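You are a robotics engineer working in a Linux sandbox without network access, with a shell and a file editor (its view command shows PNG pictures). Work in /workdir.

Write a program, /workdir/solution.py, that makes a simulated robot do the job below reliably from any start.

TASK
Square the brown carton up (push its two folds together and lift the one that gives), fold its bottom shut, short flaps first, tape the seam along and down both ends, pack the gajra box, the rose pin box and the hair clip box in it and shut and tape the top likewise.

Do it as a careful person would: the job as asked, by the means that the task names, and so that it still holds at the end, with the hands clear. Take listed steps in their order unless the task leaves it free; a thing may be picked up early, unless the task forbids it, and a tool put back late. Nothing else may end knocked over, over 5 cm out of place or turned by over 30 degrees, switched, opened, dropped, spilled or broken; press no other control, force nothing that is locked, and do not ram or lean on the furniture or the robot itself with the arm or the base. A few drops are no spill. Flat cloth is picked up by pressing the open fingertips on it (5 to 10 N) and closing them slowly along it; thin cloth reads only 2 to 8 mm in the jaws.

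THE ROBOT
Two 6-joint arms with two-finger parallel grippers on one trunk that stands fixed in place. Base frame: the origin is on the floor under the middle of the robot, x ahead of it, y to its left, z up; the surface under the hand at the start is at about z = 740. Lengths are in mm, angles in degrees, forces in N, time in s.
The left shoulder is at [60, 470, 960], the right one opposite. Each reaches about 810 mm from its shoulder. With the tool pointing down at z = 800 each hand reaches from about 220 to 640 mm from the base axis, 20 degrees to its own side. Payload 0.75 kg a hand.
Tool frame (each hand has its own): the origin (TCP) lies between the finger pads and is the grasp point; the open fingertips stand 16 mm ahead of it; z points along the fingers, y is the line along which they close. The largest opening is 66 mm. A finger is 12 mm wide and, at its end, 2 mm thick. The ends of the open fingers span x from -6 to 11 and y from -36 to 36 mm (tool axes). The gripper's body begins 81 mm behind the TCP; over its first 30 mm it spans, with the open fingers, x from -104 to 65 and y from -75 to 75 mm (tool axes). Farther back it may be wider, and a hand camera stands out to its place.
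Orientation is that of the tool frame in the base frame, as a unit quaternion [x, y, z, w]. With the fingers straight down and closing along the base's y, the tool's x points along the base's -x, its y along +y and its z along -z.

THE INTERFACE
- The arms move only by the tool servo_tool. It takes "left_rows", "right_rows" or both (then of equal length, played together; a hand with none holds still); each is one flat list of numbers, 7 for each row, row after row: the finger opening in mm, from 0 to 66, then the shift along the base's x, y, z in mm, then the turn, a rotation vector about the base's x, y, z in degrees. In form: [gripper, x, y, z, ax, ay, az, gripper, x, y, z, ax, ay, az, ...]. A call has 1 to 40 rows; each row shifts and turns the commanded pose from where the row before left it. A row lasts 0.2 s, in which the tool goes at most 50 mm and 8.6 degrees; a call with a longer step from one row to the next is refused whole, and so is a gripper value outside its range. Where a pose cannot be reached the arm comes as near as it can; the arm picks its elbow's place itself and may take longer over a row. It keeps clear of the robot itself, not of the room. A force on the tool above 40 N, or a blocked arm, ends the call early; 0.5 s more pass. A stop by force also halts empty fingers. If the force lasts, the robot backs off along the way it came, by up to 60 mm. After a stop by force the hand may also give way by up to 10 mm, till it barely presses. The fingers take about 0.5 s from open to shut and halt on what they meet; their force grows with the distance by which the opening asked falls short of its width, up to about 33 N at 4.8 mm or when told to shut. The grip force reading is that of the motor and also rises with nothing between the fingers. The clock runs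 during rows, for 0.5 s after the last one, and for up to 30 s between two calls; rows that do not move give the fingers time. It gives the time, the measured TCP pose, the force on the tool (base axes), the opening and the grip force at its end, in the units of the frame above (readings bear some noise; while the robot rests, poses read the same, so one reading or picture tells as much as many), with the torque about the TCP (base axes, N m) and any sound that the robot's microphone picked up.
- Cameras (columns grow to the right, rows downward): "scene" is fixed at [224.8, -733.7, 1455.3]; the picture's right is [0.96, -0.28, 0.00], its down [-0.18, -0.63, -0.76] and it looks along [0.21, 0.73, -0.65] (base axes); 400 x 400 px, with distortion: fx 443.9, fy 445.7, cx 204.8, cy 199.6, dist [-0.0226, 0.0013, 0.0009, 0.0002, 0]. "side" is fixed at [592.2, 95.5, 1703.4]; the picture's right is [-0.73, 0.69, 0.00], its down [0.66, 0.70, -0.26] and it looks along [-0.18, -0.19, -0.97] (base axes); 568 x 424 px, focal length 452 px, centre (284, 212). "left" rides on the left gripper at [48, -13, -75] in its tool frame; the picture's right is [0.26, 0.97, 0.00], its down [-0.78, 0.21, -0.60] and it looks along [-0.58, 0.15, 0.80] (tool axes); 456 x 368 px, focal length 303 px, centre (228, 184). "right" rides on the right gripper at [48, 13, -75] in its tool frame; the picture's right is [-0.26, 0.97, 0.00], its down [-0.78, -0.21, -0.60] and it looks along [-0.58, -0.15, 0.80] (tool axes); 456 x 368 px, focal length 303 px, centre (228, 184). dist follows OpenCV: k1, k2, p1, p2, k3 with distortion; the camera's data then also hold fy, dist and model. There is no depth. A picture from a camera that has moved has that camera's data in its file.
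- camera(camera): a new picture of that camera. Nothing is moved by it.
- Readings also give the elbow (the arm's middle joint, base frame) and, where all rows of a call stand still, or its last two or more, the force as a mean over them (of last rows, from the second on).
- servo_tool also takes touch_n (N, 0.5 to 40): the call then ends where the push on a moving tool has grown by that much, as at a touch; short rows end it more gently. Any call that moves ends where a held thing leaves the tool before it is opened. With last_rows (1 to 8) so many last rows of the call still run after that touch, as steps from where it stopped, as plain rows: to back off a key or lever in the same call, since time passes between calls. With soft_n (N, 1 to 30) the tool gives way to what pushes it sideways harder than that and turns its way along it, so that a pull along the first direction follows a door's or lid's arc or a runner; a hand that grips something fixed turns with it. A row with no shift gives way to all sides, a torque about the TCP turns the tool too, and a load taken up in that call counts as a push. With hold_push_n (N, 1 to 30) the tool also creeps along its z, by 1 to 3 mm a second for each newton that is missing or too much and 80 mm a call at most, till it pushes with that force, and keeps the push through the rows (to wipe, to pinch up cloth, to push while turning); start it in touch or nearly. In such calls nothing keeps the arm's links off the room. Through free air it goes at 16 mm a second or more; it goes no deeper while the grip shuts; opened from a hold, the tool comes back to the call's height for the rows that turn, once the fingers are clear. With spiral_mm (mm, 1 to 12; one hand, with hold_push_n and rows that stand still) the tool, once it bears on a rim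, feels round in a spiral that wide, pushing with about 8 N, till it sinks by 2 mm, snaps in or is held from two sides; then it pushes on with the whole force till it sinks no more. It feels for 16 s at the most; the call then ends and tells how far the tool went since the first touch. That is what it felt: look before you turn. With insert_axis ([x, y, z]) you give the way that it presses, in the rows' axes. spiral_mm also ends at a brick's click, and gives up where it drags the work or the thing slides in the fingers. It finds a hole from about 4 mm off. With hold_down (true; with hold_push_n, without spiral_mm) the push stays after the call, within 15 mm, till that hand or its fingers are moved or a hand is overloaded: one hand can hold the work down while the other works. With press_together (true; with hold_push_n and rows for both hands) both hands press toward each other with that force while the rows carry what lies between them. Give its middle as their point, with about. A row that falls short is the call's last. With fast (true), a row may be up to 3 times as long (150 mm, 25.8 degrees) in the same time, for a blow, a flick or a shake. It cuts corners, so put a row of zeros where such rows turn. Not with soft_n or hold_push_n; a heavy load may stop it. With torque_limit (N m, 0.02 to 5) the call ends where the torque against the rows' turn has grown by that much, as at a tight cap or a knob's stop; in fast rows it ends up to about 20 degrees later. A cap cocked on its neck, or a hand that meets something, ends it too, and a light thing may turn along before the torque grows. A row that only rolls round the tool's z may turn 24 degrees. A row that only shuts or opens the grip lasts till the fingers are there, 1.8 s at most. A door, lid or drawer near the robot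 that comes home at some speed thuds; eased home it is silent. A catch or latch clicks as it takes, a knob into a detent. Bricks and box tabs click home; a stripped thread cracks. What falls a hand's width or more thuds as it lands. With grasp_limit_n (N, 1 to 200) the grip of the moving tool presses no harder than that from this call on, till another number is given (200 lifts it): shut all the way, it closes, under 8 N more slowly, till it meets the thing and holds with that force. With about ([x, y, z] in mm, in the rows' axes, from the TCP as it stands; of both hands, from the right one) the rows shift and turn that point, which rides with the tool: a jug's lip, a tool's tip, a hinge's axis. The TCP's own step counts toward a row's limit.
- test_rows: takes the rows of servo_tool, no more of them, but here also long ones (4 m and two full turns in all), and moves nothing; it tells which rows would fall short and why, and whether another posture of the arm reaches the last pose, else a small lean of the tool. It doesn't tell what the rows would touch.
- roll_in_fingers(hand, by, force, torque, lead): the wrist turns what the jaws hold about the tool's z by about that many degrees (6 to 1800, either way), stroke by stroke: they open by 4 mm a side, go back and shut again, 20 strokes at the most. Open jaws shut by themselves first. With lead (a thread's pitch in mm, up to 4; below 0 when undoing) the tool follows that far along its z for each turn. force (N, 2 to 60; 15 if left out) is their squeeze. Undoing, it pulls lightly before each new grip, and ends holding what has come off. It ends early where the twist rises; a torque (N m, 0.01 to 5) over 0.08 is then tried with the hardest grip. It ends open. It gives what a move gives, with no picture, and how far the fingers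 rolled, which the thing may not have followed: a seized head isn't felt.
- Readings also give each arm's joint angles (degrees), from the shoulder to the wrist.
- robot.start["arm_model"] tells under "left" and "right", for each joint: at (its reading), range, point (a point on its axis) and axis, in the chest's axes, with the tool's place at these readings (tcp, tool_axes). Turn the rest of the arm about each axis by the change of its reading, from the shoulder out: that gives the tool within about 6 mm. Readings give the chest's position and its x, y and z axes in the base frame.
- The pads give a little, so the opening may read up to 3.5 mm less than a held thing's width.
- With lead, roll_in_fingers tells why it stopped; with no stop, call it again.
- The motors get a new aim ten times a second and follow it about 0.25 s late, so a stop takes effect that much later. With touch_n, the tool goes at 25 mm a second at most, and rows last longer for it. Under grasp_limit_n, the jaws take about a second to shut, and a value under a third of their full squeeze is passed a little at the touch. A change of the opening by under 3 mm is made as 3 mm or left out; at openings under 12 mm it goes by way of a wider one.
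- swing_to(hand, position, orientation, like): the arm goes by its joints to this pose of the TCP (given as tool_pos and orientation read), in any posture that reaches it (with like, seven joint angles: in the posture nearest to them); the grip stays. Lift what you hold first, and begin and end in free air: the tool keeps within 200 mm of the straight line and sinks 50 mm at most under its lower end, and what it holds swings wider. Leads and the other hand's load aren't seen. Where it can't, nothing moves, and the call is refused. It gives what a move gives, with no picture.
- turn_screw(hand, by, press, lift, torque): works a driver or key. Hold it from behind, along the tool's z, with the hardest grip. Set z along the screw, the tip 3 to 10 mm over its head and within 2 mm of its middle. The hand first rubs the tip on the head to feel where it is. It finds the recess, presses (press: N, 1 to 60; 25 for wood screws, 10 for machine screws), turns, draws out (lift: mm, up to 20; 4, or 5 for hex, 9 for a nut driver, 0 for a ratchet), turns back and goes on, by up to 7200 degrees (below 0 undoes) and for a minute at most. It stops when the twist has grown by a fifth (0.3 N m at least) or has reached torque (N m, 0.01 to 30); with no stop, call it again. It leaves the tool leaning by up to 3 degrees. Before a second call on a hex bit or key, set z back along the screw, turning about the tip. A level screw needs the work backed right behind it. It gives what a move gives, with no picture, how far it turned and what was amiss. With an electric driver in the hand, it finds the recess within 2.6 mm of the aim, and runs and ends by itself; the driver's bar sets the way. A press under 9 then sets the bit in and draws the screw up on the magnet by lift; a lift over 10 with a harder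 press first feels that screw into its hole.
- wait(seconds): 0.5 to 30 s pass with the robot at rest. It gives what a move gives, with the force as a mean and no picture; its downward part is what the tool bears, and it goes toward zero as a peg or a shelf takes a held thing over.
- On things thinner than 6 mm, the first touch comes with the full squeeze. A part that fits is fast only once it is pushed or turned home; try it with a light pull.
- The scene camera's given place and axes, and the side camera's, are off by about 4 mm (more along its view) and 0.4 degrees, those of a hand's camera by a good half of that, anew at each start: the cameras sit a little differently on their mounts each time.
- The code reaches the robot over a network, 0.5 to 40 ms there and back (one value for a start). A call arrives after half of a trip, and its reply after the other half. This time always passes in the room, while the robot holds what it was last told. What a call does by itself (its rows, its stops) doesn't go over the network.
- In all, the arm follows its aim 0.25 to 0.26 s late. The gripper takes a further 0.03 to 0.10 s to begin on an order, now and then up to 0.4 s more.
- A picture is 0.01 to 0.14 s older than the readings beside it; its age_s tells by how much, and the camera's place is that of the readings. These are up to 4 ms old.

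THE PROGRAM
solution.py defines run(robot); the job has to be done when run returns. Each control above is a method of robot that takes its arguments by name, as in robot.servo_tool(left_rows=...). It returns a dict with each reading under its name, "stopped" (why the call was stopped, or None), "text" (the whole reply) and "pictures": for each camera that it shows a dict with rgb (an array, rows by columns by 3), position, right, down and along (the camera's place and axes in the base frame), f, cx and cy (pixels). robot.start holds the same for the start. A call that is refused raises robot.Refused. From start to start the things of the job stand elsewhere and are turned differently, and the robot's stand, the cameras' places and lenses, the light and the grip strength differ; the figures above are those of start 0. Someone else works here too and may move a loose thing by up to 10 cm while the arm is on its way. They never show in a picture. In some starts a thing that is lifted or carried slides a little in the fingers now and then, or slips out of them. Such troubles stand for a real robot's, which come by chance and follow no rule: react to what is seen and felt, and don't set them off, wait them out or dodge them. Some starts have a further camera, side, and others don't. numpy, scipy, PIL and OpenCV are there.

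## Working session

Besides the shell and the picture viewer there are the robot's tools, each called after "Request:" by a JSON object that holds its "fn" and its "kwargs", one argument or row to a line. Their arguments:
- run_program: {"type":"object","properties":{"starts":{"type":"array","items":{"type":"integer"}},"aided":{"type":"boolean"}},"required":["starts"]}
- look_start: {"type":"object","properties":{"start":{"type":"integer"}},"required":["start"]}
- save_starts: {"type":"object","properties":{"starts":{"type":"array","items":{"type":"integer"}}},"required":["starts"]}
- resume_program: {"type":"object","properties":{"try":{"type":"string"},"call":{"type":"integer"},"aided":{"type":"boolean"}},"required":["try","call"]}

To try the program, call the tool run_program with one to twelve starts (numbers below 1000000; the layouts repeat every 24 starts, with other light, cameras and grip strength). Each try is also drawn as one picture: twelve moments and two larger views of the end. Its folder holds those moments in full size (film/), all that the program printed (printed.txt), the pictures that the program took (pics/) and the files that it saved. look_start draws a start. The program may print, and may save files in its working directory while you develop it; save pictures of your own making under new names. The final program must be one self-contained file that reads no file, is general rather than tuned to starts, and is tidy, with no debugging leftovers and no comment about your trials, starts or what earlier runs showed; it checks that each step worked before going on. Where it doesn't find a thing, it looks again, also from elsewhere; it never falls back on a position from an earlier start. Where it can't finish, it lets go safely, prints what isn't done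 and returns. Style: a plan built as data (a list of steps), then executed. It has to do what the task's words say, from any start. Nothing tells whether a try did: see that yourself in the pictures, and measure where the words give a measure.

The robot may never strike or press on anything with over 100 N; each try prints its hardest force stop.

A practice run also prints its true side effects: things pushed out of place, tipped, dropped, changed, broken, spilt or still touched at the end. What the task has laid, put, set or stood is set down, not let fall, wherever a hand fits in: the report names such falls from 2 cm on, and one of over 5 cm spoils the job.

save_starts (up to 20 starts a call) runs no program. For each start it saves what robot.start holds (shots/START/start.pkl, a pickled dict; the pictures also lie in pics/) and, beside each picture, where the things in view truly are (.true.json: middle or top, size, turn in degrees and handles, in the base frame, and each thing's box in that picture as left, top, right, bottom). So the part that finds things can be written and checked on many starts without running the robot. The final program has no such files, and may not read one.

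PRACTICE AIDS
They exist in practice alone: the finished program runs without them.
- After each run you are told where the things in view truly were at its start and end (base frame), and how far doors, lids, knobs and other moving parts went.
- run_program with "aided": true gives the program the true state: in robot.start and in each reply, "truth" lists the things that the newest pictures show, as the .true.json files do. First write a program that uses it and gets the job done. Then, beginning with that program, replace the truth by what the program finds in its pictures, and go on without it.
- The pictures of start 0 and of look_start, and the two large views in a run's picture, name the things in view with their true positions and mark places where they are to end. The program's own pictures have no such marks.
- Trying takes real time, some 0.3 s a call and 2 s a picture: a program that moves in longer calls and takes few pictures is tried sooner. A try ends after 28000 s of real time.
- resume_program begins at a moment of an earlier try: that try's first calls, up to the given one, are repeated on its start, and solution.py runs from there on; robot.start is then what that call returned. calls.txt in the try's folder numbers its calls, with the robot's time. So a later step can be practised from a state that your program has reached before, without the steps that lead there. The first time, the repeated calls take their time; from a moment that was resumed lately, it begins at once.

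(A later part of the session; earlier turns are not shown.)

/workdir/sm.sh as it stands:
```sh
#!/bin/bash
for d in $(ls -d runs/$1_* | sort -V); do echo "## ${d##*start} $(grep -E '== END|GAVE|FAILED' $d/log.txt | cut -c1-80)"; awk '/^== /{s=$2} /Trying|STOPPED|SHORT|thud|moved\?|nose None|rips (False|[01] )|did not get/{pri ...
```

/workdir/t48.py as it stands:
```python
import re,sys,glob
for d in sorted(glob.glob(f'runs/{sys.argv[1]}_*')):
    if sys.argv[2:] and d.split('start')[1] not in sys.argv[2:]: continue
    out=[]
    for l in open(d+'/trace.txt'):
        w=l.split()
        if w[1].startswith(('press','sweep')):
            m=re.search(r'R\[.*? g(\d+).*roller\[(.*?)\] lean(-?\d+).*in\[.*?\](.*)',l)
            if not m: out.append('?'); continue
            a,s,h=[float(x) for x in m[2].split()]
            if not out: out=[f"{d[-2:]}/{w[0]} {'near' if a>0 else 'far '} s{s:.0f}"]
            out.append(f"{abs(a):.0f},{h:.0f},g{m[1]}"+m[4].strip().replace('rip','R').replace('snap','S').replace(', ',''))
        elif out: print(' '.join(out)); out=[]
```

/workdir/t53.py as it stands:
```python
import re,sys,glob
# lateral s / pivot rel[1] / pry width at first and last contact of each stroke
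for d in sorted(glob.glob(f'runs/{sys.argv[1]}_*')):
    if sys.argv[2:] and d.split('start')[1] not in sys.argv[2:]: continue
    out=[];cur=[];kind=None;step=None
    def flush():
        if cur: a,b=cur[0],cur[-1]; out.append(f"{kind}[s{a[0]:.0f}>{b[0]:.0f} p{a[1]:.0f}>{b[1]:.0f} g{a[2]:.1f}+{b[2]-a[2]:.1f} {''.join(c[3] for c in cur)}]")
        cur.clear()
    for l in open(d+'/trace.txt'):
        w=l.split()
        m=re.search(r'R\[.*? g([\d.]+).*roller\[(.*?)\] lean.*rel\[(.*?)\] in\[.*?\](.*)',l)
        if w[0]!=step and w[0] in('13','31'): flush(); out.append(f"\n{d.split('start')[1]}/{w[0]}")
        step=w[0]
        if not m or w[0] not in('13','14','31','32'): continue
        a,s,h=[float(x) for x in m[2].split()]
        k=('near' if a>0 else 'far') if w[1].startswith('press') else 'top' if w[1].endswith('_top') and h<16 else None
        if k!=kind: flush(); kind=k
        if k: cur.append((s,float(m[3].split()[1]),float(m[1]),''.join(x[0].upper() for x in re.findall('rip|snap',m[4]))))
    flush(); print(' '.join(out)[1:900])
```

```bash
cd /workdir && ./sm.sh 126 14; python3 t53.py 126
```

```text
## 40 == END [1592|686] T 379,-21,161 sh91 f90,90,90,90
14: roll_wall -1 -1 -6 3 rips False RRS g20
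31: STOPPED stopped in row 7 (right hand): the held thing left the tool
31: Trying to shut and tape the top: stopped in row 7 (right hand): the held thing left the tool.
33: STOPPED stopped in row 6 (right hand): the held thing left the tool
33: Trying to shut and tape the top: stopped in row 6 (right hand): the held thing left the tool.
## 55 !! FAILED RuntimeError('stopped in row 26 (right hand): the held thing left the 
13: STOPPED stopped in row 9 (right hand): the held thing left the tool
13: Trying to shut and tape the bottom: stopped in row 9 (right hand): the held thing left the tool.
13: STOPPED stopped in row 23 (right hand): the held thing left the tool
13: Trying to shut and tape the bottom: stopped in row 23 (right hand): the held thing left the tool.
14: Trying to shut and tape the bottom: the roller has missed the wall.
13: STOPPED stopped in row 26 (right hand): the held thing left the tool
## 62 !! FAILED RuntimeError('the tape does not stick to the far wall') ['run:2371', '
10: Trying to shut and tape the bottom: the carton has slid away.
14: roll_wall -1 -1 -6 3 rips False RR g22
14: roll_top -66 -88 -16 rips 0 g22
14: roll_wall -1 11 -9 3 rips False RR g22
14: roll_top -66 -88 -31 rips 0 g22
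14: roll_wall -1 26 -6 3 rips False g22
14: Trying to shut and tape the bottom: the tape does not stick to the far wall.
14: HEARD thud
14: STOPPED stopped (right hand): the held thing left the tool
14: The right hand did not get clear: stopped (right hand): the held thing left the tool.
14: roll_wall 1 -11 -6 3 rips False R g26
14: roll_top 66 88 -16 rips 0 g23
14: roll_wall 1 1 -9 3 rips False RR g25
14: roll_top 66 88 -31 rips 0 g23
## 64 !! FAILED RuntimeError('the tape does not stick to the near wall') ['run:2371', 
32: roll_wall -1 -1 -6 3 rips False RRSRR g22
32: roll_wall -1 -11 -3 3 rips False g22
32: roll_wall -1 11 -9 3 rips False RS g21
32: roll_top -66 -88 -31 rips 0 g21
32: roll_wall -1 26 -6 3 rips False g21
32: Trying to shut and tape the top: the tape does not stick to the far wall.
32: roll_wall 1 -11 -6 3 rips False RRSRR g24
32: roll_top 66 88 -16 rips 0 g23
32: Trying to shut and tape the top: the roller has missed the wall.
32: roll_wall 1 -11 -6 3 rips False RRSRR g24
32: roll_top 66 88 -16 rips 0 g23
32: roll_wall 1 1 -9 3 rips False SRRSRR g24
32: roll_top 66 88 -31 rips 0 g24
32: roll_wall 1 16 -6 3 rips False RRSRR g23
## 66 == END [1559|681] T 372,-12,163 sh91 f90,90,90,90
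13: HEARD thud
13: STOPPED stopped in row 6 (right hand): the held thing left the tool
13: Trying to shut and tape the bottom: stopped in row 6 (right hand): the held thing left the tool.
8: STOPPED stopped in row 6 (right hand): the held thing left the tool
8: Trying to shut and tape the bottom: stopped in row 6 (right hand): the held thing left the tool.
## 69 !! FAILED RuntimeError('the tape does not stick to the patch') ['run:2371', 'exe
14: roll_wall 1 -11 -6 3 rips False RS g26
14: roll_top 66 88 -16 rips 0 g22
31: roll_top -10 -90 -6 rips 0 g17
31: roll_top -10 -90 -16 rips 0 g17
31: roll_top -10 -90 6 rips 0 g17
31: roll_top -10 -90 -31 rips 0 g18
31: roll_top -10 -90 21 rips 0 g17
31: Trying to shut and tape the top: the tape does not stick to the patch.
31: HEARD thud
31: STOPPED stopped in row 11 (right hand): the held thing left the tool
31: The right hand did not get clear: stopped in row 11 (right hand): the held thing left the tool.
31: roll_top -10 -90 -6 rips 1 R g22
31: roll_top -10 -90 -16 rips 0 g22
31: roll_top -10 -90 6 rips 0 g22
## 71 == END [1747|791] T 372,-18,162 sh90 f90,90,90,90
16: Trying to shut and tape the bottom: the tape has a gap on the near wall.
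14: roll_wall 1 -11 -6 3 rips False RR g23
14: Trying to shut and tape the bottom: the roller has missed the wall.
## 72 == END [1605|733] T 372,-14,163 sh91 f90,90,90,90
14: roll_wall 1 -11 -6 3 rips False RR g24
14: roll_wall 1 -21 -3 3 rips False g22
14: roll_top 66 88 6 rips 0 g22
14: roll_wall 1 -36 -6 3 rips False g22
14: roll_top 66 88 21 rips 0 g22
14: Trying to shut and tape the bottom: the tape does not stick to the near wall.
## 73 == END [1647|788] T 374,-19,161 sh91 f90,90,90,90
14: roll_wall 1 -11 -6 3 rips False RR g23
14: roll_wall 1 -21 -3 3 rips False RR g23
14: roll_top 66 88 6 rips 0 g22
14: roll_wall 1 -36 -6 3 rips False RR g23
14: roll_top 66 88 21 rips 0 g22
14: Trying to shut and tape the bottom: the tape does not stick to the near wall.
## 74 == END [1450|644] T 380,-16,161 sh90 f90,90,90,90
20: STOPPED stopped in row 9 (left hand): the held thing left the tool
20: Trying to pack the gajra box: stopped in row 9 (left hand): the held thing left the tool.
20: STOPPED stopped in row 6 (left hand): the held thing left the tool
20: Trying to pack the gajra box: stopped in row 6 (left hand): the held thing left the tool.
## 75 == END [1461|640] T 368,-16,162 sh91 f90,90,90,90
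18: STOPPED stopped in row 3 (left hand): the arm was blocked (hand on something outside)
18: Trying to turn the carton over: stopped in row 3 (left hand): the arm was blocked (hand on something outside).
## 76 !! FAILED RuntimeError('the roller has missed the wall') ['run:2371', 'execute:2
14: roll_wall 1 -11 -6 3 rips False RR g20
14: Trying to shut and tape the bottom: the roller has missed the wall.
14: roll_wall 1 -11 -6 3 rips False RR g22
14: Trying to shut and tape the bottom: the roller has missed the wall.
14: roll_wall 1 -11 -6 3 rips False RR g22
40/13 top[s2>-5 p6>6 g19.5+0.0 RRRRRR] far[s-3>-15 p6>8 g19.5+0.5 RR] top[s2>-8 p9>9 g19.5+-0.1 RR] far[s-1>-0 p8>8 g19.4+0.1 RRR] far[s3>2 p8>8 g19.4+0.0 R] top[s4>1 p9>9 g19.4+0.0 RRRRRRRRRR] near[s5>8 p9>9 g19.2+0.8 RRR] 
40/31 
40/31 top[s2>-10 p-1>1 g21.8+0.0 RRRRR] far[s-9>-17 p0>2 g21.8+0.3 RRR] far[s-14>-14 p1>1 g21.8+0.0 R] top[s-6>2 p2>2 g21.8+0.0 RRRRRRRRRR] near[s8>-6 p2>2 g21.8+5.6 RRR]
55/13 
55/13 
55/13 top[s5>0 p-19>-19 g21.9+0.0 RRRRRR] far[s2>-1 p-18>-17 g21.9+0.4 RRR] far[s-3>-2 p-17>-17 g22.4+0.0 R] top[s1>-6 p-17>-17 g21.9+-0.1 RRRRRRRRRRR] near[s0>-1 p-17>-17 g21.8+0.1 ] 
55/13
62/13 top[s3>3 p1>0 g22.0+1.9 RRRR] far[s16>15 p-3>-2 g22.0+7.4 RR] top[s21>20 p-1>-0 g21.7+0.0 R] far[s-9>-5 p0>-0 g21.7+8.4 RR] top[s26>27 p2>1 g21.7+0.0 ] far[s-30>-28 p2>2 g21.7+5.3 ] 
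62/13 top[s7>6 p-1>-2 g22.0+0.9 RR] far[s12>11 p-4>-3 g22.0+7.4 RRR] far[s4>5 p-1>-2 g21.7+3.7 R] top[s4>5 p-2>-2 g21.7+0.0 RRRRRRRRRR] near[s12>16 p-2>-3 g21.7+7.7 R] top[s26>26 p-3>-4 g22.9+0.0 ] near[s14>9 p-7>-6 g22.0+6.8 RR] top[s48>49 p-5>-6 g22.6+0.0 ] near[s6>-5 p-9>-7 g23.2+5.9 RR] 
62/13 top[s1>-0 p-1>-1 g22.0+0.0 RRR] near[s12>4 p-3>0 g22.0+6.5 RR] top[s25>24 p-4>-4 g22.3+0.0 ] near[s6>1 p-5>-3 g22.3+4.4 RRR] 
62/31 top[s2>-1 p3>4 g22.0+2.2 RRRR] far[s15>20 p-1>-2 g22.0+7.8 RRSRR] top[s23>15 p0>3 g21.7+0.0 ] far[s-12>-7 p2>1 g21.7+8.7 RRSR] top[s29>29 p4>3 g21.7+0.0 ] far[s-26>-27 p3>3 g21.7+5.3 ] 
62/31 top[s4>3 p6>6 g22.0+0.6 RR] far[s9>21 p3>-0 g22.0+6.8 RR] top[s27>22 p4>4 g21.7+0.0 ] f
64/13 top[s1>-2 p-1>-1 g21.8+0.3 RRRRR] far[s9>8 p-5>-5 g21.8+0.6 RRR] far[s11>11 p-6>-5 g22.4+0.4 R] top[s8>2 p-3>-2 g21.8+0.0 RRRRRRRRRR] near[s10>-0 p-2>2 g21.8+4.4 RRR] 
64/31 top[s-2>-7 p-2>-2 g21.9+2.1 RRRR] far[s10>9 p-7>-6 g21.9+6.5 RRSRR] top[s20>31 p-2>-9 g21.8+0.1 SRR] far[s27>26 p-9>-9 g21.8+4.9 ] top[s-2>-13 p-3>-2 g21.6+0.3 RR] far[s-14>-12 p-4>-5 g21.8+1.7 R] top[s27>26 p-1>-2 g20.7+0.0 ] far[s-30>-33 p-3>-4 g20.7+1.2 ] 
64/31 top[s4>-2 p-4>-3 g21.9+0.0 RR] far[s1>2 p-5>-4 g21.9+3.4 RRR] far[s-1>1 p-4>-4 g22.1+0.9 R] top[s2>3 p-2>-3 g21.8+0.0 RRRRRRRRRR] near[s7>-0 p-3>-3 g21.8+7.3 RRSRR] top[s38>40 p-8>-12 g23.0+-0.2 ] near[s20>13 p-12>-11 g22.8+4.6 SR] 
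64/31 top[s1>-1 p-2>-2 g21.9+0.0 RRR] near[s4>-1 p-2>-1 g21.9+7.2 RRSRR] top[s34>36 p-7>-9 g22.8+0.0 ] near[s17>6 p-9>-7 g22.8+6.1 SRRSRR] top[s62>61 p-12>-12 g23.6+0.0 ] near[s11>1 p-12>-10 g23.6+4.8 RRSRR]
66/13 
66/13 top[s2>-1 p-18>-16 g21.8+0.0 RRRRR] far[s3>-3 p-17>-15 g21.8+0.3 RRR] far[s-5>-3 p-15>-15 g22.0+0.0 R] top[s-9>-18 p-14>-13 g21.8+0.0 RRRRRRRR] top[s-1>-7 p-13>-13 g21.8+0.0 RRRRRRRRRR] near[s6>-2 p-16>-11 g21.8+3.2 RRR] 
66/31 top[s-3>-4 p-9>-8 g21.8+0.0 RRRRR] far[s-4>-7 p-8>-7 g21.8+1.1 RRRSR] far[s-5>-5 p-8>-7 g21.8+0.2 SR] top[s-5>-8 p-7>-7 g21.8+0.0 RRRRRRRRRRR] near[s-4>-9 p-7>-7 g21.8+4.3 RRR]
69/13 top[s1>-3 p-0>0 g21.9+1.7 RRRR] far[s4>1 p-3>-2 g21.9+0.9 RRR] far[s2>1 p-2>-2 g21.8+0.5 R] top[s6>4 p-0>-1 g21.8+0.0 RRRRRRRRRR] near[s14>14 p-2>-1 g21.9+6.2 R] top[s35>33 p-5>-6 g22.1+0.0 ] near[s18>4 p-6>-2 g22.1+3.7 RRR] 
69/31 top[s-106>-98 p29>24 g17.3+-0.1 ] 
69/31 top[s-2>-4 p-7>-11 g21.9+2.9 R] top[s-15>-15 p-12>-12 g21.8+0.0 ] 
69/31 top[s-2>-0 p2>0 g21.8+1.2 R] top[s21>21 p0>0 g21.8+0.0 ] top[s-6>-3 p0>-2 g21.8+0.6 R] top[s-0>-0 p-3>-3 g23.0+0.0 ] top[s-5>-0 p-6>-7 g22.4+0.6 R]
71/13 top[s6>-5 p1>3 g20.3+-0.1 RRRRR] far[s-6>-9 p3>3 g20.2+0.1 RRR] far[s-8>-7 p4>3 g20.0+0.0 R] top[s-5>-6 p4>4 g20.0+0.0 RRRRRRRRRR] near[s-4>-5 p4>6 g20.0+0.8 RRR] 
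71/13 top[s5>-1 p0>2 g21.8+0.0 RRR] near[s1>-0 p2>5 g21.8+1.3 RR] top[s12>10 p2>2 g21.8+0.0 RR] near[s14>3 p2>4 g21.8+0.3 R] 
71/13 top[s6>-3 p1>3 g21.7+0.0 RRR] near[s2>-5 p3>5 g21.7+1.6 RRR] 
71/31 top[s-1>-8 p-2>-1 g21.8+0.0 RRRRR] far[s-8>-12 p-3>-2 g21.8+1.0 RRR] far[s-12>-8 p-2>-2 g21.7+0.0 R] top[s-10>-1 p0>-1 g21.7+0.0 RRRRRRRRRR] near[s6>-2 p-1>-1 g21.7+4.8 RRR]
72/13 top[s2>-5 p-16>-15 g21.7+0.3 RRRRR] far[s-4>-1 p-14>-14 g21.7+0.3 RRR] far[s-4>-8 p-14>-13 g22.0+0.0 R] top[s-4>-14 p-13>-12 g21.7+0.0 RRRRRRRRRRR] near[s-6>-18 p-13>-10 g21.7+1.9 RR] top[s-5>-5 p-10>-12 g22.0+-0.3 RR] near[s3>-2 p-12>-11 g21.7+0.0 ] top[s-27>-28 p-11>-11 g21.7+0.0 ] near[s14>10 p-11>-10 g21.7+0.0 ] top[s-47>-47 p-10>-10 g21.7+0.0 ] 
72/13 near[s7>1 p-7>-6 g21.7+0.3 RRR] 
72/31 top[s1>-7 p-4>-3 g21.7+0.3 RRRRR] far[s-4>-7 p-3>-2 g22.0+0.8 RRR] far[s-4>-7 p-3>-3 g22.0+0.0 R] top[s-2>-1 p-2>-2 g21.7+0.0 RRRRRRRRRRR] near[s2>1 p-3>-4 g21.7+3.4 RRR]
73/13 top[s2>-0 p-6>-6 g21.8+0.2 RRRRRR] far[s-5>-5 p-6>-4 g21.8+1.1 RRR] far[s-11>-10 p-4>-3 g22.0+0.0 R] top[s-7>-12 p-2>-2 g21.8+0.0 RRRRRRRRRRR] near[s-5>-42 p-3>10 g21.8+1.4 RR] top[s-1>-2 p-1>-1 g21.8+0.0 SRRR] near[s4>-35 p-1>12 g21.8+1.1 RR] top[s-28>-28 p0>0 g21.8+0.0 ] near[s12>-20 p1>11 g21.8+0.8 RR] top[s-64>-63 p6>7 g22.3+-0.3 ] 
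73/13 near[s6>-5 p-1>3 g21.8+0.5 RRR] 
73/31 top[s2>-3 p2>1 g21.8+0.0 RRRRR] far[s-7>-9 p2>2 g21.8+0.5 RRR] far[s-5>-9 p1>2 g21.8+0.0 R] top[s-2>-7 p2>3 g21.8+0.0 RRRRRRRRRRR] near[s3>-1 p2>-0 g21.8+2.3 RRR]
74/13 top[s2>1 p5>6 g21.8+0.0 RRRRR] far[s2>0 p5>6 g21.8+0.0 RRR] far[s2>-3 p6>7 g21.8+0.0 R] top[s1>-5 p7>6 g21.8+0.0 RRRRRRRRRR] near[s-2>-4 p6>7 g21.8+2.4 RRR] 
74/31 top[s0>-1 p-8>-8 g21.8+0.0 RRRRR] far[s-0>1 p-8>-8 g21.8+0.0 RRR] far[s-2>-1 p-7>-8 g21.8+0.0 R] top[s1>3 p-7>-7 g21.8+0.0 RRRRRRRRRR] near[s6>-8 p-7>-4 g21.8+3.9 RRR]
75/13 top[s2>0 p-7>-5 g22.0+0.0 RRRRR] far[s3>-1 p-5>-4 g22.0+0.4 RRR] far[s1>0 p-5>-4 g22.4+0.0 R] top[s-1>-10 p-4>-4 g22.0+-0.4 RRRRRRRRRR] near[s-3>-7 p-5>-2 g21.6+2.8 RRR] 
75/31 top[s1>-6 p-2>-0 g22.0+0.0 RRRRR] far[s-2>1 p-1>-2 g21.6+2.4 RRR] far[s-1>-1 p-2>-2 g22.0+0.0 R] top[s-0>-2 p-0>-1 g22.0+-0.4 RRRRRRRRRRR] near[s0>2 p-1>-3 g21.6+4.8 RRR]
76/13 top[s6>0 p-3>-3 g19.9+0.0 RRRRRR] far[s0>-8 p-3>-1 g19.9+0.7 RRR] far[s-7>-5 p-2>-2 g20.6+0.0 R] top[s-6>-8 p-1>0 g19.6+0.0 RRRRRRRRRRR] near[s-2>1 p0>2 g19.6+1.5 RR] top[s-0>-2 p2>1 g19.9+-0.3 RRRR] near[s2>4 p2>2 g19.6+0.3 RR] 
76/13 top[s2>1 p1>1 g21.8+0.0 RRR] near[s6>1 p1>5 g21.8+1.0 RR] top[s2>-1 p4>4 g22.1+-0.3 RR] near[s4>2 p5>5 g21.8+0.0 ] 
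76/13 top[s2>-1 p-7>-6 g21.8+0.0 RR] near[s8>5 p-6>-3 g21.8+1.3 RR] top[s-0>-3 p-3>-2 g21.8+0.0 RR] near[s3>1 p-2>-2 g21.8+0.0 ]
```

```bash
cd /workdir && python3 t48.py 126 | cut -c1-260
```

```text
40/14 far  s-3 128,-15,g19 115,-12,g19 116,-11,g19R 116,-13,g19 116,-24,g19R 115,-32,g19 116,-39,g19 116,-47,g19 115,-47,g19 116,-57,g19 116,-64,g20
40/14 far  s-1 127,-19,g19 116,-15,g19R 115,-17,g19 116,-22,g19R 114,-34,g19 115,-40,g19R
40/14 far  s3 131,-24,g19 116,-19,g19R
40/14 near s5 118,-11,g19 116,-8,g19 116,-8,g19R 118,-12,g19 116,-19,g19 117,-26,g19R 116,-31,g19 116,-35,g20 117,-41,g20R
40/32 far  s-9 128,-14,g21 115,-9,g21 116,-10,g21 116,-10,g21 115,-12,g21R 113,-13,g21 114,-23,g21 115,-34,g21R 113,-35,g22 114,-43,g22R
40/32 far  s-14 134,-18,g21 114,-12,g21 114,-11,g21 114,-11,g21 114,-13,g21R
40/32 near s8 116,-4,g21 117,-13,g21 117,-15,g22R 118,-22,g24R 118,-34,g25 120,-39,g26 119,-42,g27R
55/14 far  s2 122,-5,g21 114,-4,g21 114,-4,g21R 116,-13,g21 116,-17,g21 116,-25,g21R 115,-33,g22 115,-40,g22R
55/14 far  s-3 128,-12,g22 116,-7,g22 115,-7,g22R
55/14 near s0 121,-0,g21 108,5,g21 105,9,g21 89,10,g21
62/14 far  s16 115,-15,g22 115,-13,g22 114,-17,g22 115,-18,g23 116,-22,g24R 114,-24,g26 115,-32,g27 116,-40,g27R 115,-47,g28 117,-52,g28 117,-59,g29 116,-64,g29
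62/14 far  s-9 117,-12,g21 116,-14,g22 116,-16,g22 115,-20,g23 116,-20,g24 114,-22,g26R 115,-27,g27 115,-31,g28 116,-39,g29 116,-47,g29R 116,-50,g30 115,-59,g30 115,-66,g30
62/14 far  s-30 123,-12,g21 116,-7,g22 116,-12,g22 116,-15,g22 116,-19,g23 116,-20,g25 115,-21,g27
62/14 far  s12 116,-10,g22 115,-9,g22 115,-12,g22 115,-15,g23 116,-17,g24 116,-19,g26R 115,-24,g27R 116,-30,g27 116,-39,g28 116,-41,g29R
62/14 far  s4 116,-26,g21 116,-27,g22 115,-29,g22 115,-29,g23 115,-33,g25R
62/14 near s12 120,-12,g21 117,-16,g22 117,-31,g23 117,-36,g25R 116,-34,g28 116,-35,g28 116,-37,g29 117,-41,g29 117,-43,g29 117,-52,g29 116,-55,g29 116,-62,g29
62/14 near s14 129,-21,g22 116,-22,g22R 116,-38,g24 116,-46,g26R 116,-47,g27 116,-47,g28 117,-50,g28 116,-50,g28 115,-56,g28 115,-61,g28
62/14 near s6 128,-22,g23 117,-19,g23 117,-22,g24R 115,-29,g26 116,-37,g27 117,-41,g28 116,-41,g28 117,-46,g28R 116,-50,g28 115,-56,g29 116,-59,g29
62/14 near s12 123,-11,g22 117,-10,g22 116,-11,g22 115,-19,g22 116,-20,g24R 116,-23,g25 117,-31,g27 117,-33,g27 117,-38,g27 117,-44,g28R 116,-48,g28 117,-51,g28
62/14 near s6 129,-16,g22 116,-15,g22 116,-15,g22 115,-17,g23R 115,-19,g24 116,-28,g25R 116,-31,g25 116,-40,g26 116,-46,g26R
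62/32 far  s15 118,-16,g22 116,-13,g22 115,-13,g22 115,-15,g23 115,-19,g24 115,-20,g26R 115,-23,g27 115,-28,g27 115,-37,g28 116,-45,g29R 117,-50,g29SR 116,-56,g29R 115,-60,g29
62/32 far  s-12 120,-15,g21 116,-10,g21 116,-12,g22 116,-16,g22 116,-18,g23 115,-21,g25 116,-22,g26R 116,-25,g27 116,-27,g28 116,-36,g29 115,-43,g29R 114,-54,g30SR 116,-57,g30 116,-63,g30
62/32 far  s-26 119,-12,g21 114,-6,g21 114,-7,g22 116,-11,g22 115,-15,g22 116,-19,g24 115,-19,g25 116,-19,g27
62/32 far  s9 119,-12,g22 115,-9,g22 114,-10,g22 114,-13,g22 116,-15,g23 115,-17,g25R 117,-23,g26R 116,-24,g27 116,-31,g27 116,-39,g28 117,-45,g28 118,-51,g28 116,-54,g28
62/32 far  s-5 118,-15,g21 115,-8,g21 115,-10,g22 116,-14,g22 115,-16,g23 114,-17,g25R 114,-21,g26 115,-25,g27 115,-37,g27 115,-41,g28R 117,-48,g28SR 116,-53,g29 117,-61,g29R
62/32 far  s-27 118,-12,g21 116,-8,g21 115,-9,g22 114,-12,g22 114,-13,g23 116,-16,g24 114,-16,g26
64/14 far  s9 126,-12,g21 115,-11,g21R 116,-13,g21 115,-22,g21R 115,-32,g22 115,-39,g22R
64/14 far  s11 128,-16,g22 115,-13,g22 114,-11,g22 114,-12,g22R
64/14 near s10 120,-10,g21 116,-12,g21 116,-15,g22R 117,-23,g23R 117,-31,g24 117,-34,g25 117,-39,g26 117,-43,g26R
64/32 far  s10 126,-18,g21 115,-13,g21 115,-12,g21 116,-14,g22 114,-15,g22 115,-18,g23 115,-20,g23R 114,-21,g24 114,-29,g25 115,-40,g26R 114,-45,g26 114,-52,g27SR 115,-59,g27R 116,-65,g28
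64/32 far  s27 127,-10,g21 116,-7,g21 115,-4,g21 115,-7,g21 116,-9,g22 115,-10,g22 115,-14,g23 115,-15,g24 116,-16,g25 114,-16,g26
64/32 far  s-14 129,-18,g21 116,-14,g21R 116,-21,g21 117,-25,g22 115,-35,g22 115,-43,g22 116,-54,g22 116,-57,g22 117,-65,g23 116,-70,g23
64/32 far  s-30 130,-16,g20 116,-10,g20 117,-12,g20 116,-16,g21 117,-17,g21 115,-16,g21 116,-18,g21 117,-19,g21 116,-20,g21 115,-20,g21
64/32 far  s1 127,-11,g21 114,-7,g21 115,-8,g21 114,-6,g21 115,-9,g22 115,-14,g23R 115,-15,g23 114,-24,g24R 116,-31,g24 114,-39,g25R
64/32 far  s-1 127,-18,g22 115,-14,g22 116,-15,g22 116,-16,g22 114,-16,g23R
64/32 near s7 121,-15,g21 117,-16,g21 117,-23,g22 116,-29,g24 116,-27,g26R 117,-29,g27 118,-36,g27 118,-39,g28 118,-45,g28R 117,-51,g28SR 118,-57,g29R 117,-62,g29
64/32 near s20 128,-19,g22 118,-21,g23 117,-22,g23 117,-26,g24 117,-26,g25 117,-32,g27SR
64/32 near s4 121,-13,g21 117,-11,g22 116,-19,g23 117,-18,g25 116,-21,g26R 117,-24,g27 118,-33,g28 118,-38,g28 119,-42,g28R 118,-45,g29 119,-52,g29SR 119,-57,g29R
64/32 near s17 126,-18,g22 117,-21,g23 117,-21,g23 116,-24,g24 117,-24,g26SR 117,-27,g27 119,-37,g27 117,-43,g28R 117,-48,g28SR 117,-53,g28 118,-56,g28R 117,-60,g28
64/32 near s11 128,-16,g23 118,-18,g23 118,-21,g24 119,-25,g25R 116,-27,g26 116,-35,g27 116,-36,g27 116,-43,g27R 117,-49,g27SR 115,-54,g28 115,-59,g28R 117,-69,g28
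66/14 far  s3 124,-7,g21 116,-8,g21 115,-7,g21 116,-12,g22R 114,-10,g22 116,-18,g22 116,-27,g22R 116,-35,g22 115,-41,g22R
66/14 far  s-5 126,-12,g22 117,-11,g22R
66/14 near s6 121,-7,g21 117,-7,g21R 116,-16,g22 116,-24,g22R 115,-29,g23 117,-35,g24 117,-38,g24 118,-42,g25R
66/32 far  s-4 121,-10,g21 116,-9,g21R 115,-8,g21 115,-16,g22 115,-27,g22R 114,-32,g22 116,-39,g22 115,-47,g22RSR
66/32 far  s-5 125,-15,g21 115,-10,g21 116,-11,g22SR
66/32 near s-4 117,-8,g21 117,-12,g21 117,-15,g22R 116,-20,g23R 117,-33,g24 119,-35,g25 118,-38,g25 118,-43,g26R
69/14 far  s4 125,-19,g21 115,-12,g21 114,-15,g21 114,-15,g21R 115,-17,g21 116,-27,g22R 116,-36,g22 115,-44,g22R
69/14 far  s2 129,-22,g21 115,-18,g21 115,-18,g21 114,-18,g22R
69/14 near s14 117,-18,g21 116,-17,g22 117,-23,g23R 116,-31,g24 116,-35,g26 115,-39,g27 117,-41,g27 116,-48,g28 115,-50,g28 115,-55,g28 116,-61,g28
69/14 near s18 127,-18,g22 117,-14,g22 117,-16,g22 116,-18,g23R 116,-24,g23R 116,-25,g24 117,-34,g24 117,-41,g25 116,-47,g25R
71/14 far  s-6 124,-15,g20 115,-13,g20 115,-12,g20R 115,-12,g20 115,-21,g20R 117,-30,g20 116,-37,g20 115,-42,g20R
71/14 far  s-8 127,-18,g20 116,-13,g20R
71/14 near s-4 120,-10,g20 116,-4,g20 115,-2,g20R 114,-1,g20R 117,-25,g20R
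71/14 near s1 123,-10,g21 115,-3,g21R 108,5,g21R 107,6,g21 108,5,g22 108,5,g22 108,5,g22 108,4,g22 108,6,g23 107,6,g23
71/14 near s14 125,-9,g21 115,-3,g21 107,5,g21 108,5,g21 106,7,g21 105,9,g21 104,10,g21 73,11,g22R
71/14 near s2 122,-13,g21 116,-5,g21 116,-5,g21R 115,-11,g21 116,-20,g22 117,-30,g22R 117,-35,g22 118,-42,g23R
71/32 far  s-8 125,-12,g21 115,-9,g21 116,-10,g21 116,-10,g21R 116,-12,g22 115,-23,g22R 115,-32,g22 114,-37,g22 116,-46,g22R
71/32 far  s-12 128,-19,g21 116,-14,g21 116,-14,g21R
71/32 near s6 118,-10,g21 117,-12,g21R 116,-23,g23R 116,-34,g24 117,-36,g25 117,-42,g26R
72/14 far  s-4 120,-10,g21 115,-10,g21 115,-10,g21R 116,-10,g22 116,-18,g22 115,-26,g22R 116,-34,g22 115,-41,g22R
72/14 far  s-4 126,-16,g22 115,-12,g22R
72/14 near s-6 128,-4,g21 116,-4,g21 116,-3,g22R 117,-6,g22 117,-17,g22 118,-24,g22R 117,-26,g22 117,-31,g23 118,-41,g23 117,-43,g23 117,-44,g23
72/14 near s3 134,-3,g21 116,2,g21 111,7,g21 109,8,g21 108,7,g21 109,8,g21 108,8,g21 107,8,g21 107,8,g21 107,8,g21
72/14 near s14 135,-6,g21 116,-2,g21 113,5,g21 110,8,g21 109,7,g21 108,9,g21 108,9,g21 108,8,g21 108,9,g21 108,8,g21
72/14 near s7 128,-17,g21 117,-12,g21R 117,-14,g22 116,-20,g22R 116,-26,g22 115,-35,g22 115,-41,g22R
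72/32 far  s-4 117,-12,g22 114,-6,g21 115,-9,g21 114,-9,g22R 114,-10,g22 115,-22,g22R 115,-31,g22 115,-38,g22 116,-42,g22R
72/32 far  s-4 123,-17,g22 115,-11,g22R
72/32 near s2 122,-13,g21 116,-11,g21 118,-14,g22R 117,-16,g22 117,-26,g23R 118,-36,g24 118,-36,g25 118,-40,g25 117,-46,g25R
73/14 far  s-5 122,-10,g21 115,-6,g21 114,-5,g21 114,-6,g22R 115,-7,g22 116,-19,g22 116,-29,g22R 116,-36,g22 116,-43,g22R
73/14 far  s-11 128,-17,g22 115,-11,g22 116,-11,g22R
73/14 near s-5 122,-11,g21 117,-12,g21 117,-13,g22R 118,-19,g22 120,-28,g22R 120,-29,g22 120,-36,g22 119,-42,g22 120,-46,g22 119,-56,g22 120,-60,g23
73/14 near s4 123,-10,g21 117,-8,g21R 118,-11,g22 120,-23,g22R 120,-25,g22 119,-31,g22 120,-40,g22 120,-45,g22 119,-50,g22 120,-55,g22
73/14 near s12 125,-15,g21 116,-11,g21R 117,-13,g22 117,-18,g22 119,-29,g22R 120,-35,g22 120,-39,g22 120,-47,g22 122,-54,g22 120,-61,g22
73/14 near s6 127,-13,g21 116,-10,g21 116,-9,g21R 117,-12,g21 117,-23,g21R 116,-28,g21 117,-40,g22 116,-40,g22 117,-47,g22R
73/32 far  s-7 122,-15,g21 114,-9,g21 115,-10,g21 115,-10,g21R 115,-13,g21 115,-21,g21R 115,-33,g22 115,-37,g22 114,-44,g22R
73/32 far  s-5 126,-18,g21 116,-15,g21 115,-14,g21R
73/32 near s3 128,-12,g21 116,-10,g21 117,-11,g21R 117,-12,g22 119,-26,g22R 118,-36,g22 116,-45,g24R
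74/14 far  s2 123,-12,g21 115,-9,g21R 115,-13,g21 115,-15,g21 116,-27,g21R 115,-31,g21 115,-40,g21R
74/14 far  s2 130,-19,g21 115,-14,g21 117,-13,g21R
74/14 near s-2 118,-10,g21 117,-10,g21 117,-10,g21R 116,-17,g22 118,-25,g22R 116,-31,g22 117,-36,g23 117,-41,g23 117,-52,g24R
74/32 far  s-0 123,-13,g21 115,-8,g21 115,-8,g21 115,-8,g21R 115,-8,g21 114,-19,g21R 114,-25,g21 115,-33,g21 115,-40,g21R
74/32 far  s-2 131,-15,g21 115,-11,g21 114,-12,g21R
74/32 near s6 116,-11,g21 116,-9,g21 116,-11,g21R 118,-20,g22 116,-27,g24R 118,-31,g25 119,-38,g25 118,-42,g25R
75/14 far  s3 118,-2,g22 114,-1,g22 115,-3,g22R 115,-3,g22 115,-14,g22 114,-21,g22R 115,-30,g22 114,-35,g22 117,-46,g22R
75/14 far  s1 122,-7,g22 114,-1,g22R
75/14 near s-3 118,-11,g21 116,-9,g22 116,-9,g22R 116,-16,g23 116,-21,g23R 116,-26,g24 117,-30,g24 117,-36,g24 117,-40,g24 117,-46,g24R
75/32 far  s-2 121,-10,g21 116,-9,g22 117,-9,g22R 116,-11,g22 117,-18,g22 115,-28,g23R 115,-34,g23 115,-40,g24R
75/32 far  s-1 121,-15,g22 115,-11,g22 115,-11,g22R
75/32 near s0 116,-9,g21 117,-11,g22 116,-15,g22R 116,-20,g24R 117,-28,g26 117,-29,g26 118,-37,g26 117,-42,g26R
76/14 far  s0 124,-9,g19 116,-5,g19 115,-4,g19R 114,-7,g20 116,-15,g20 115,-24,g20R 114,-29,g20 115,-39,g20 114,-43,g20R
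76/14 far  s-7 121,-8,g20 115,-5,g20R
76/14 near s-2 119,-8,g19 116,-2,g19R 107,7,g19R 107,7,g19 106,6,g20 107,5,g20 107,5,g20 106,7,g20 106,5,g21 107,7,g21
76/14 near s2 120,-6,g19 107,7,g19R 104,9,g19R 84,11,g19
76/14 near s6 123,-9,g21 110,4,g21R 107,6,g21R 108,5,g21 108,5,g21 108,5,g22 108,4,g22 107,6,g22 108,4,g22 108,4,g22
76/14 near s4 124,-4,g21 110,3,g21 105,8,g21 99,10,g21 88,11,g21
76/14 near s8 120,-6,g21 116,-4,g21R 107,7,g21R 108,6,g21 108,6,g22 107,5,g22 108,5,g22 107,6,g22 107,5,g22 107,4,g23
```

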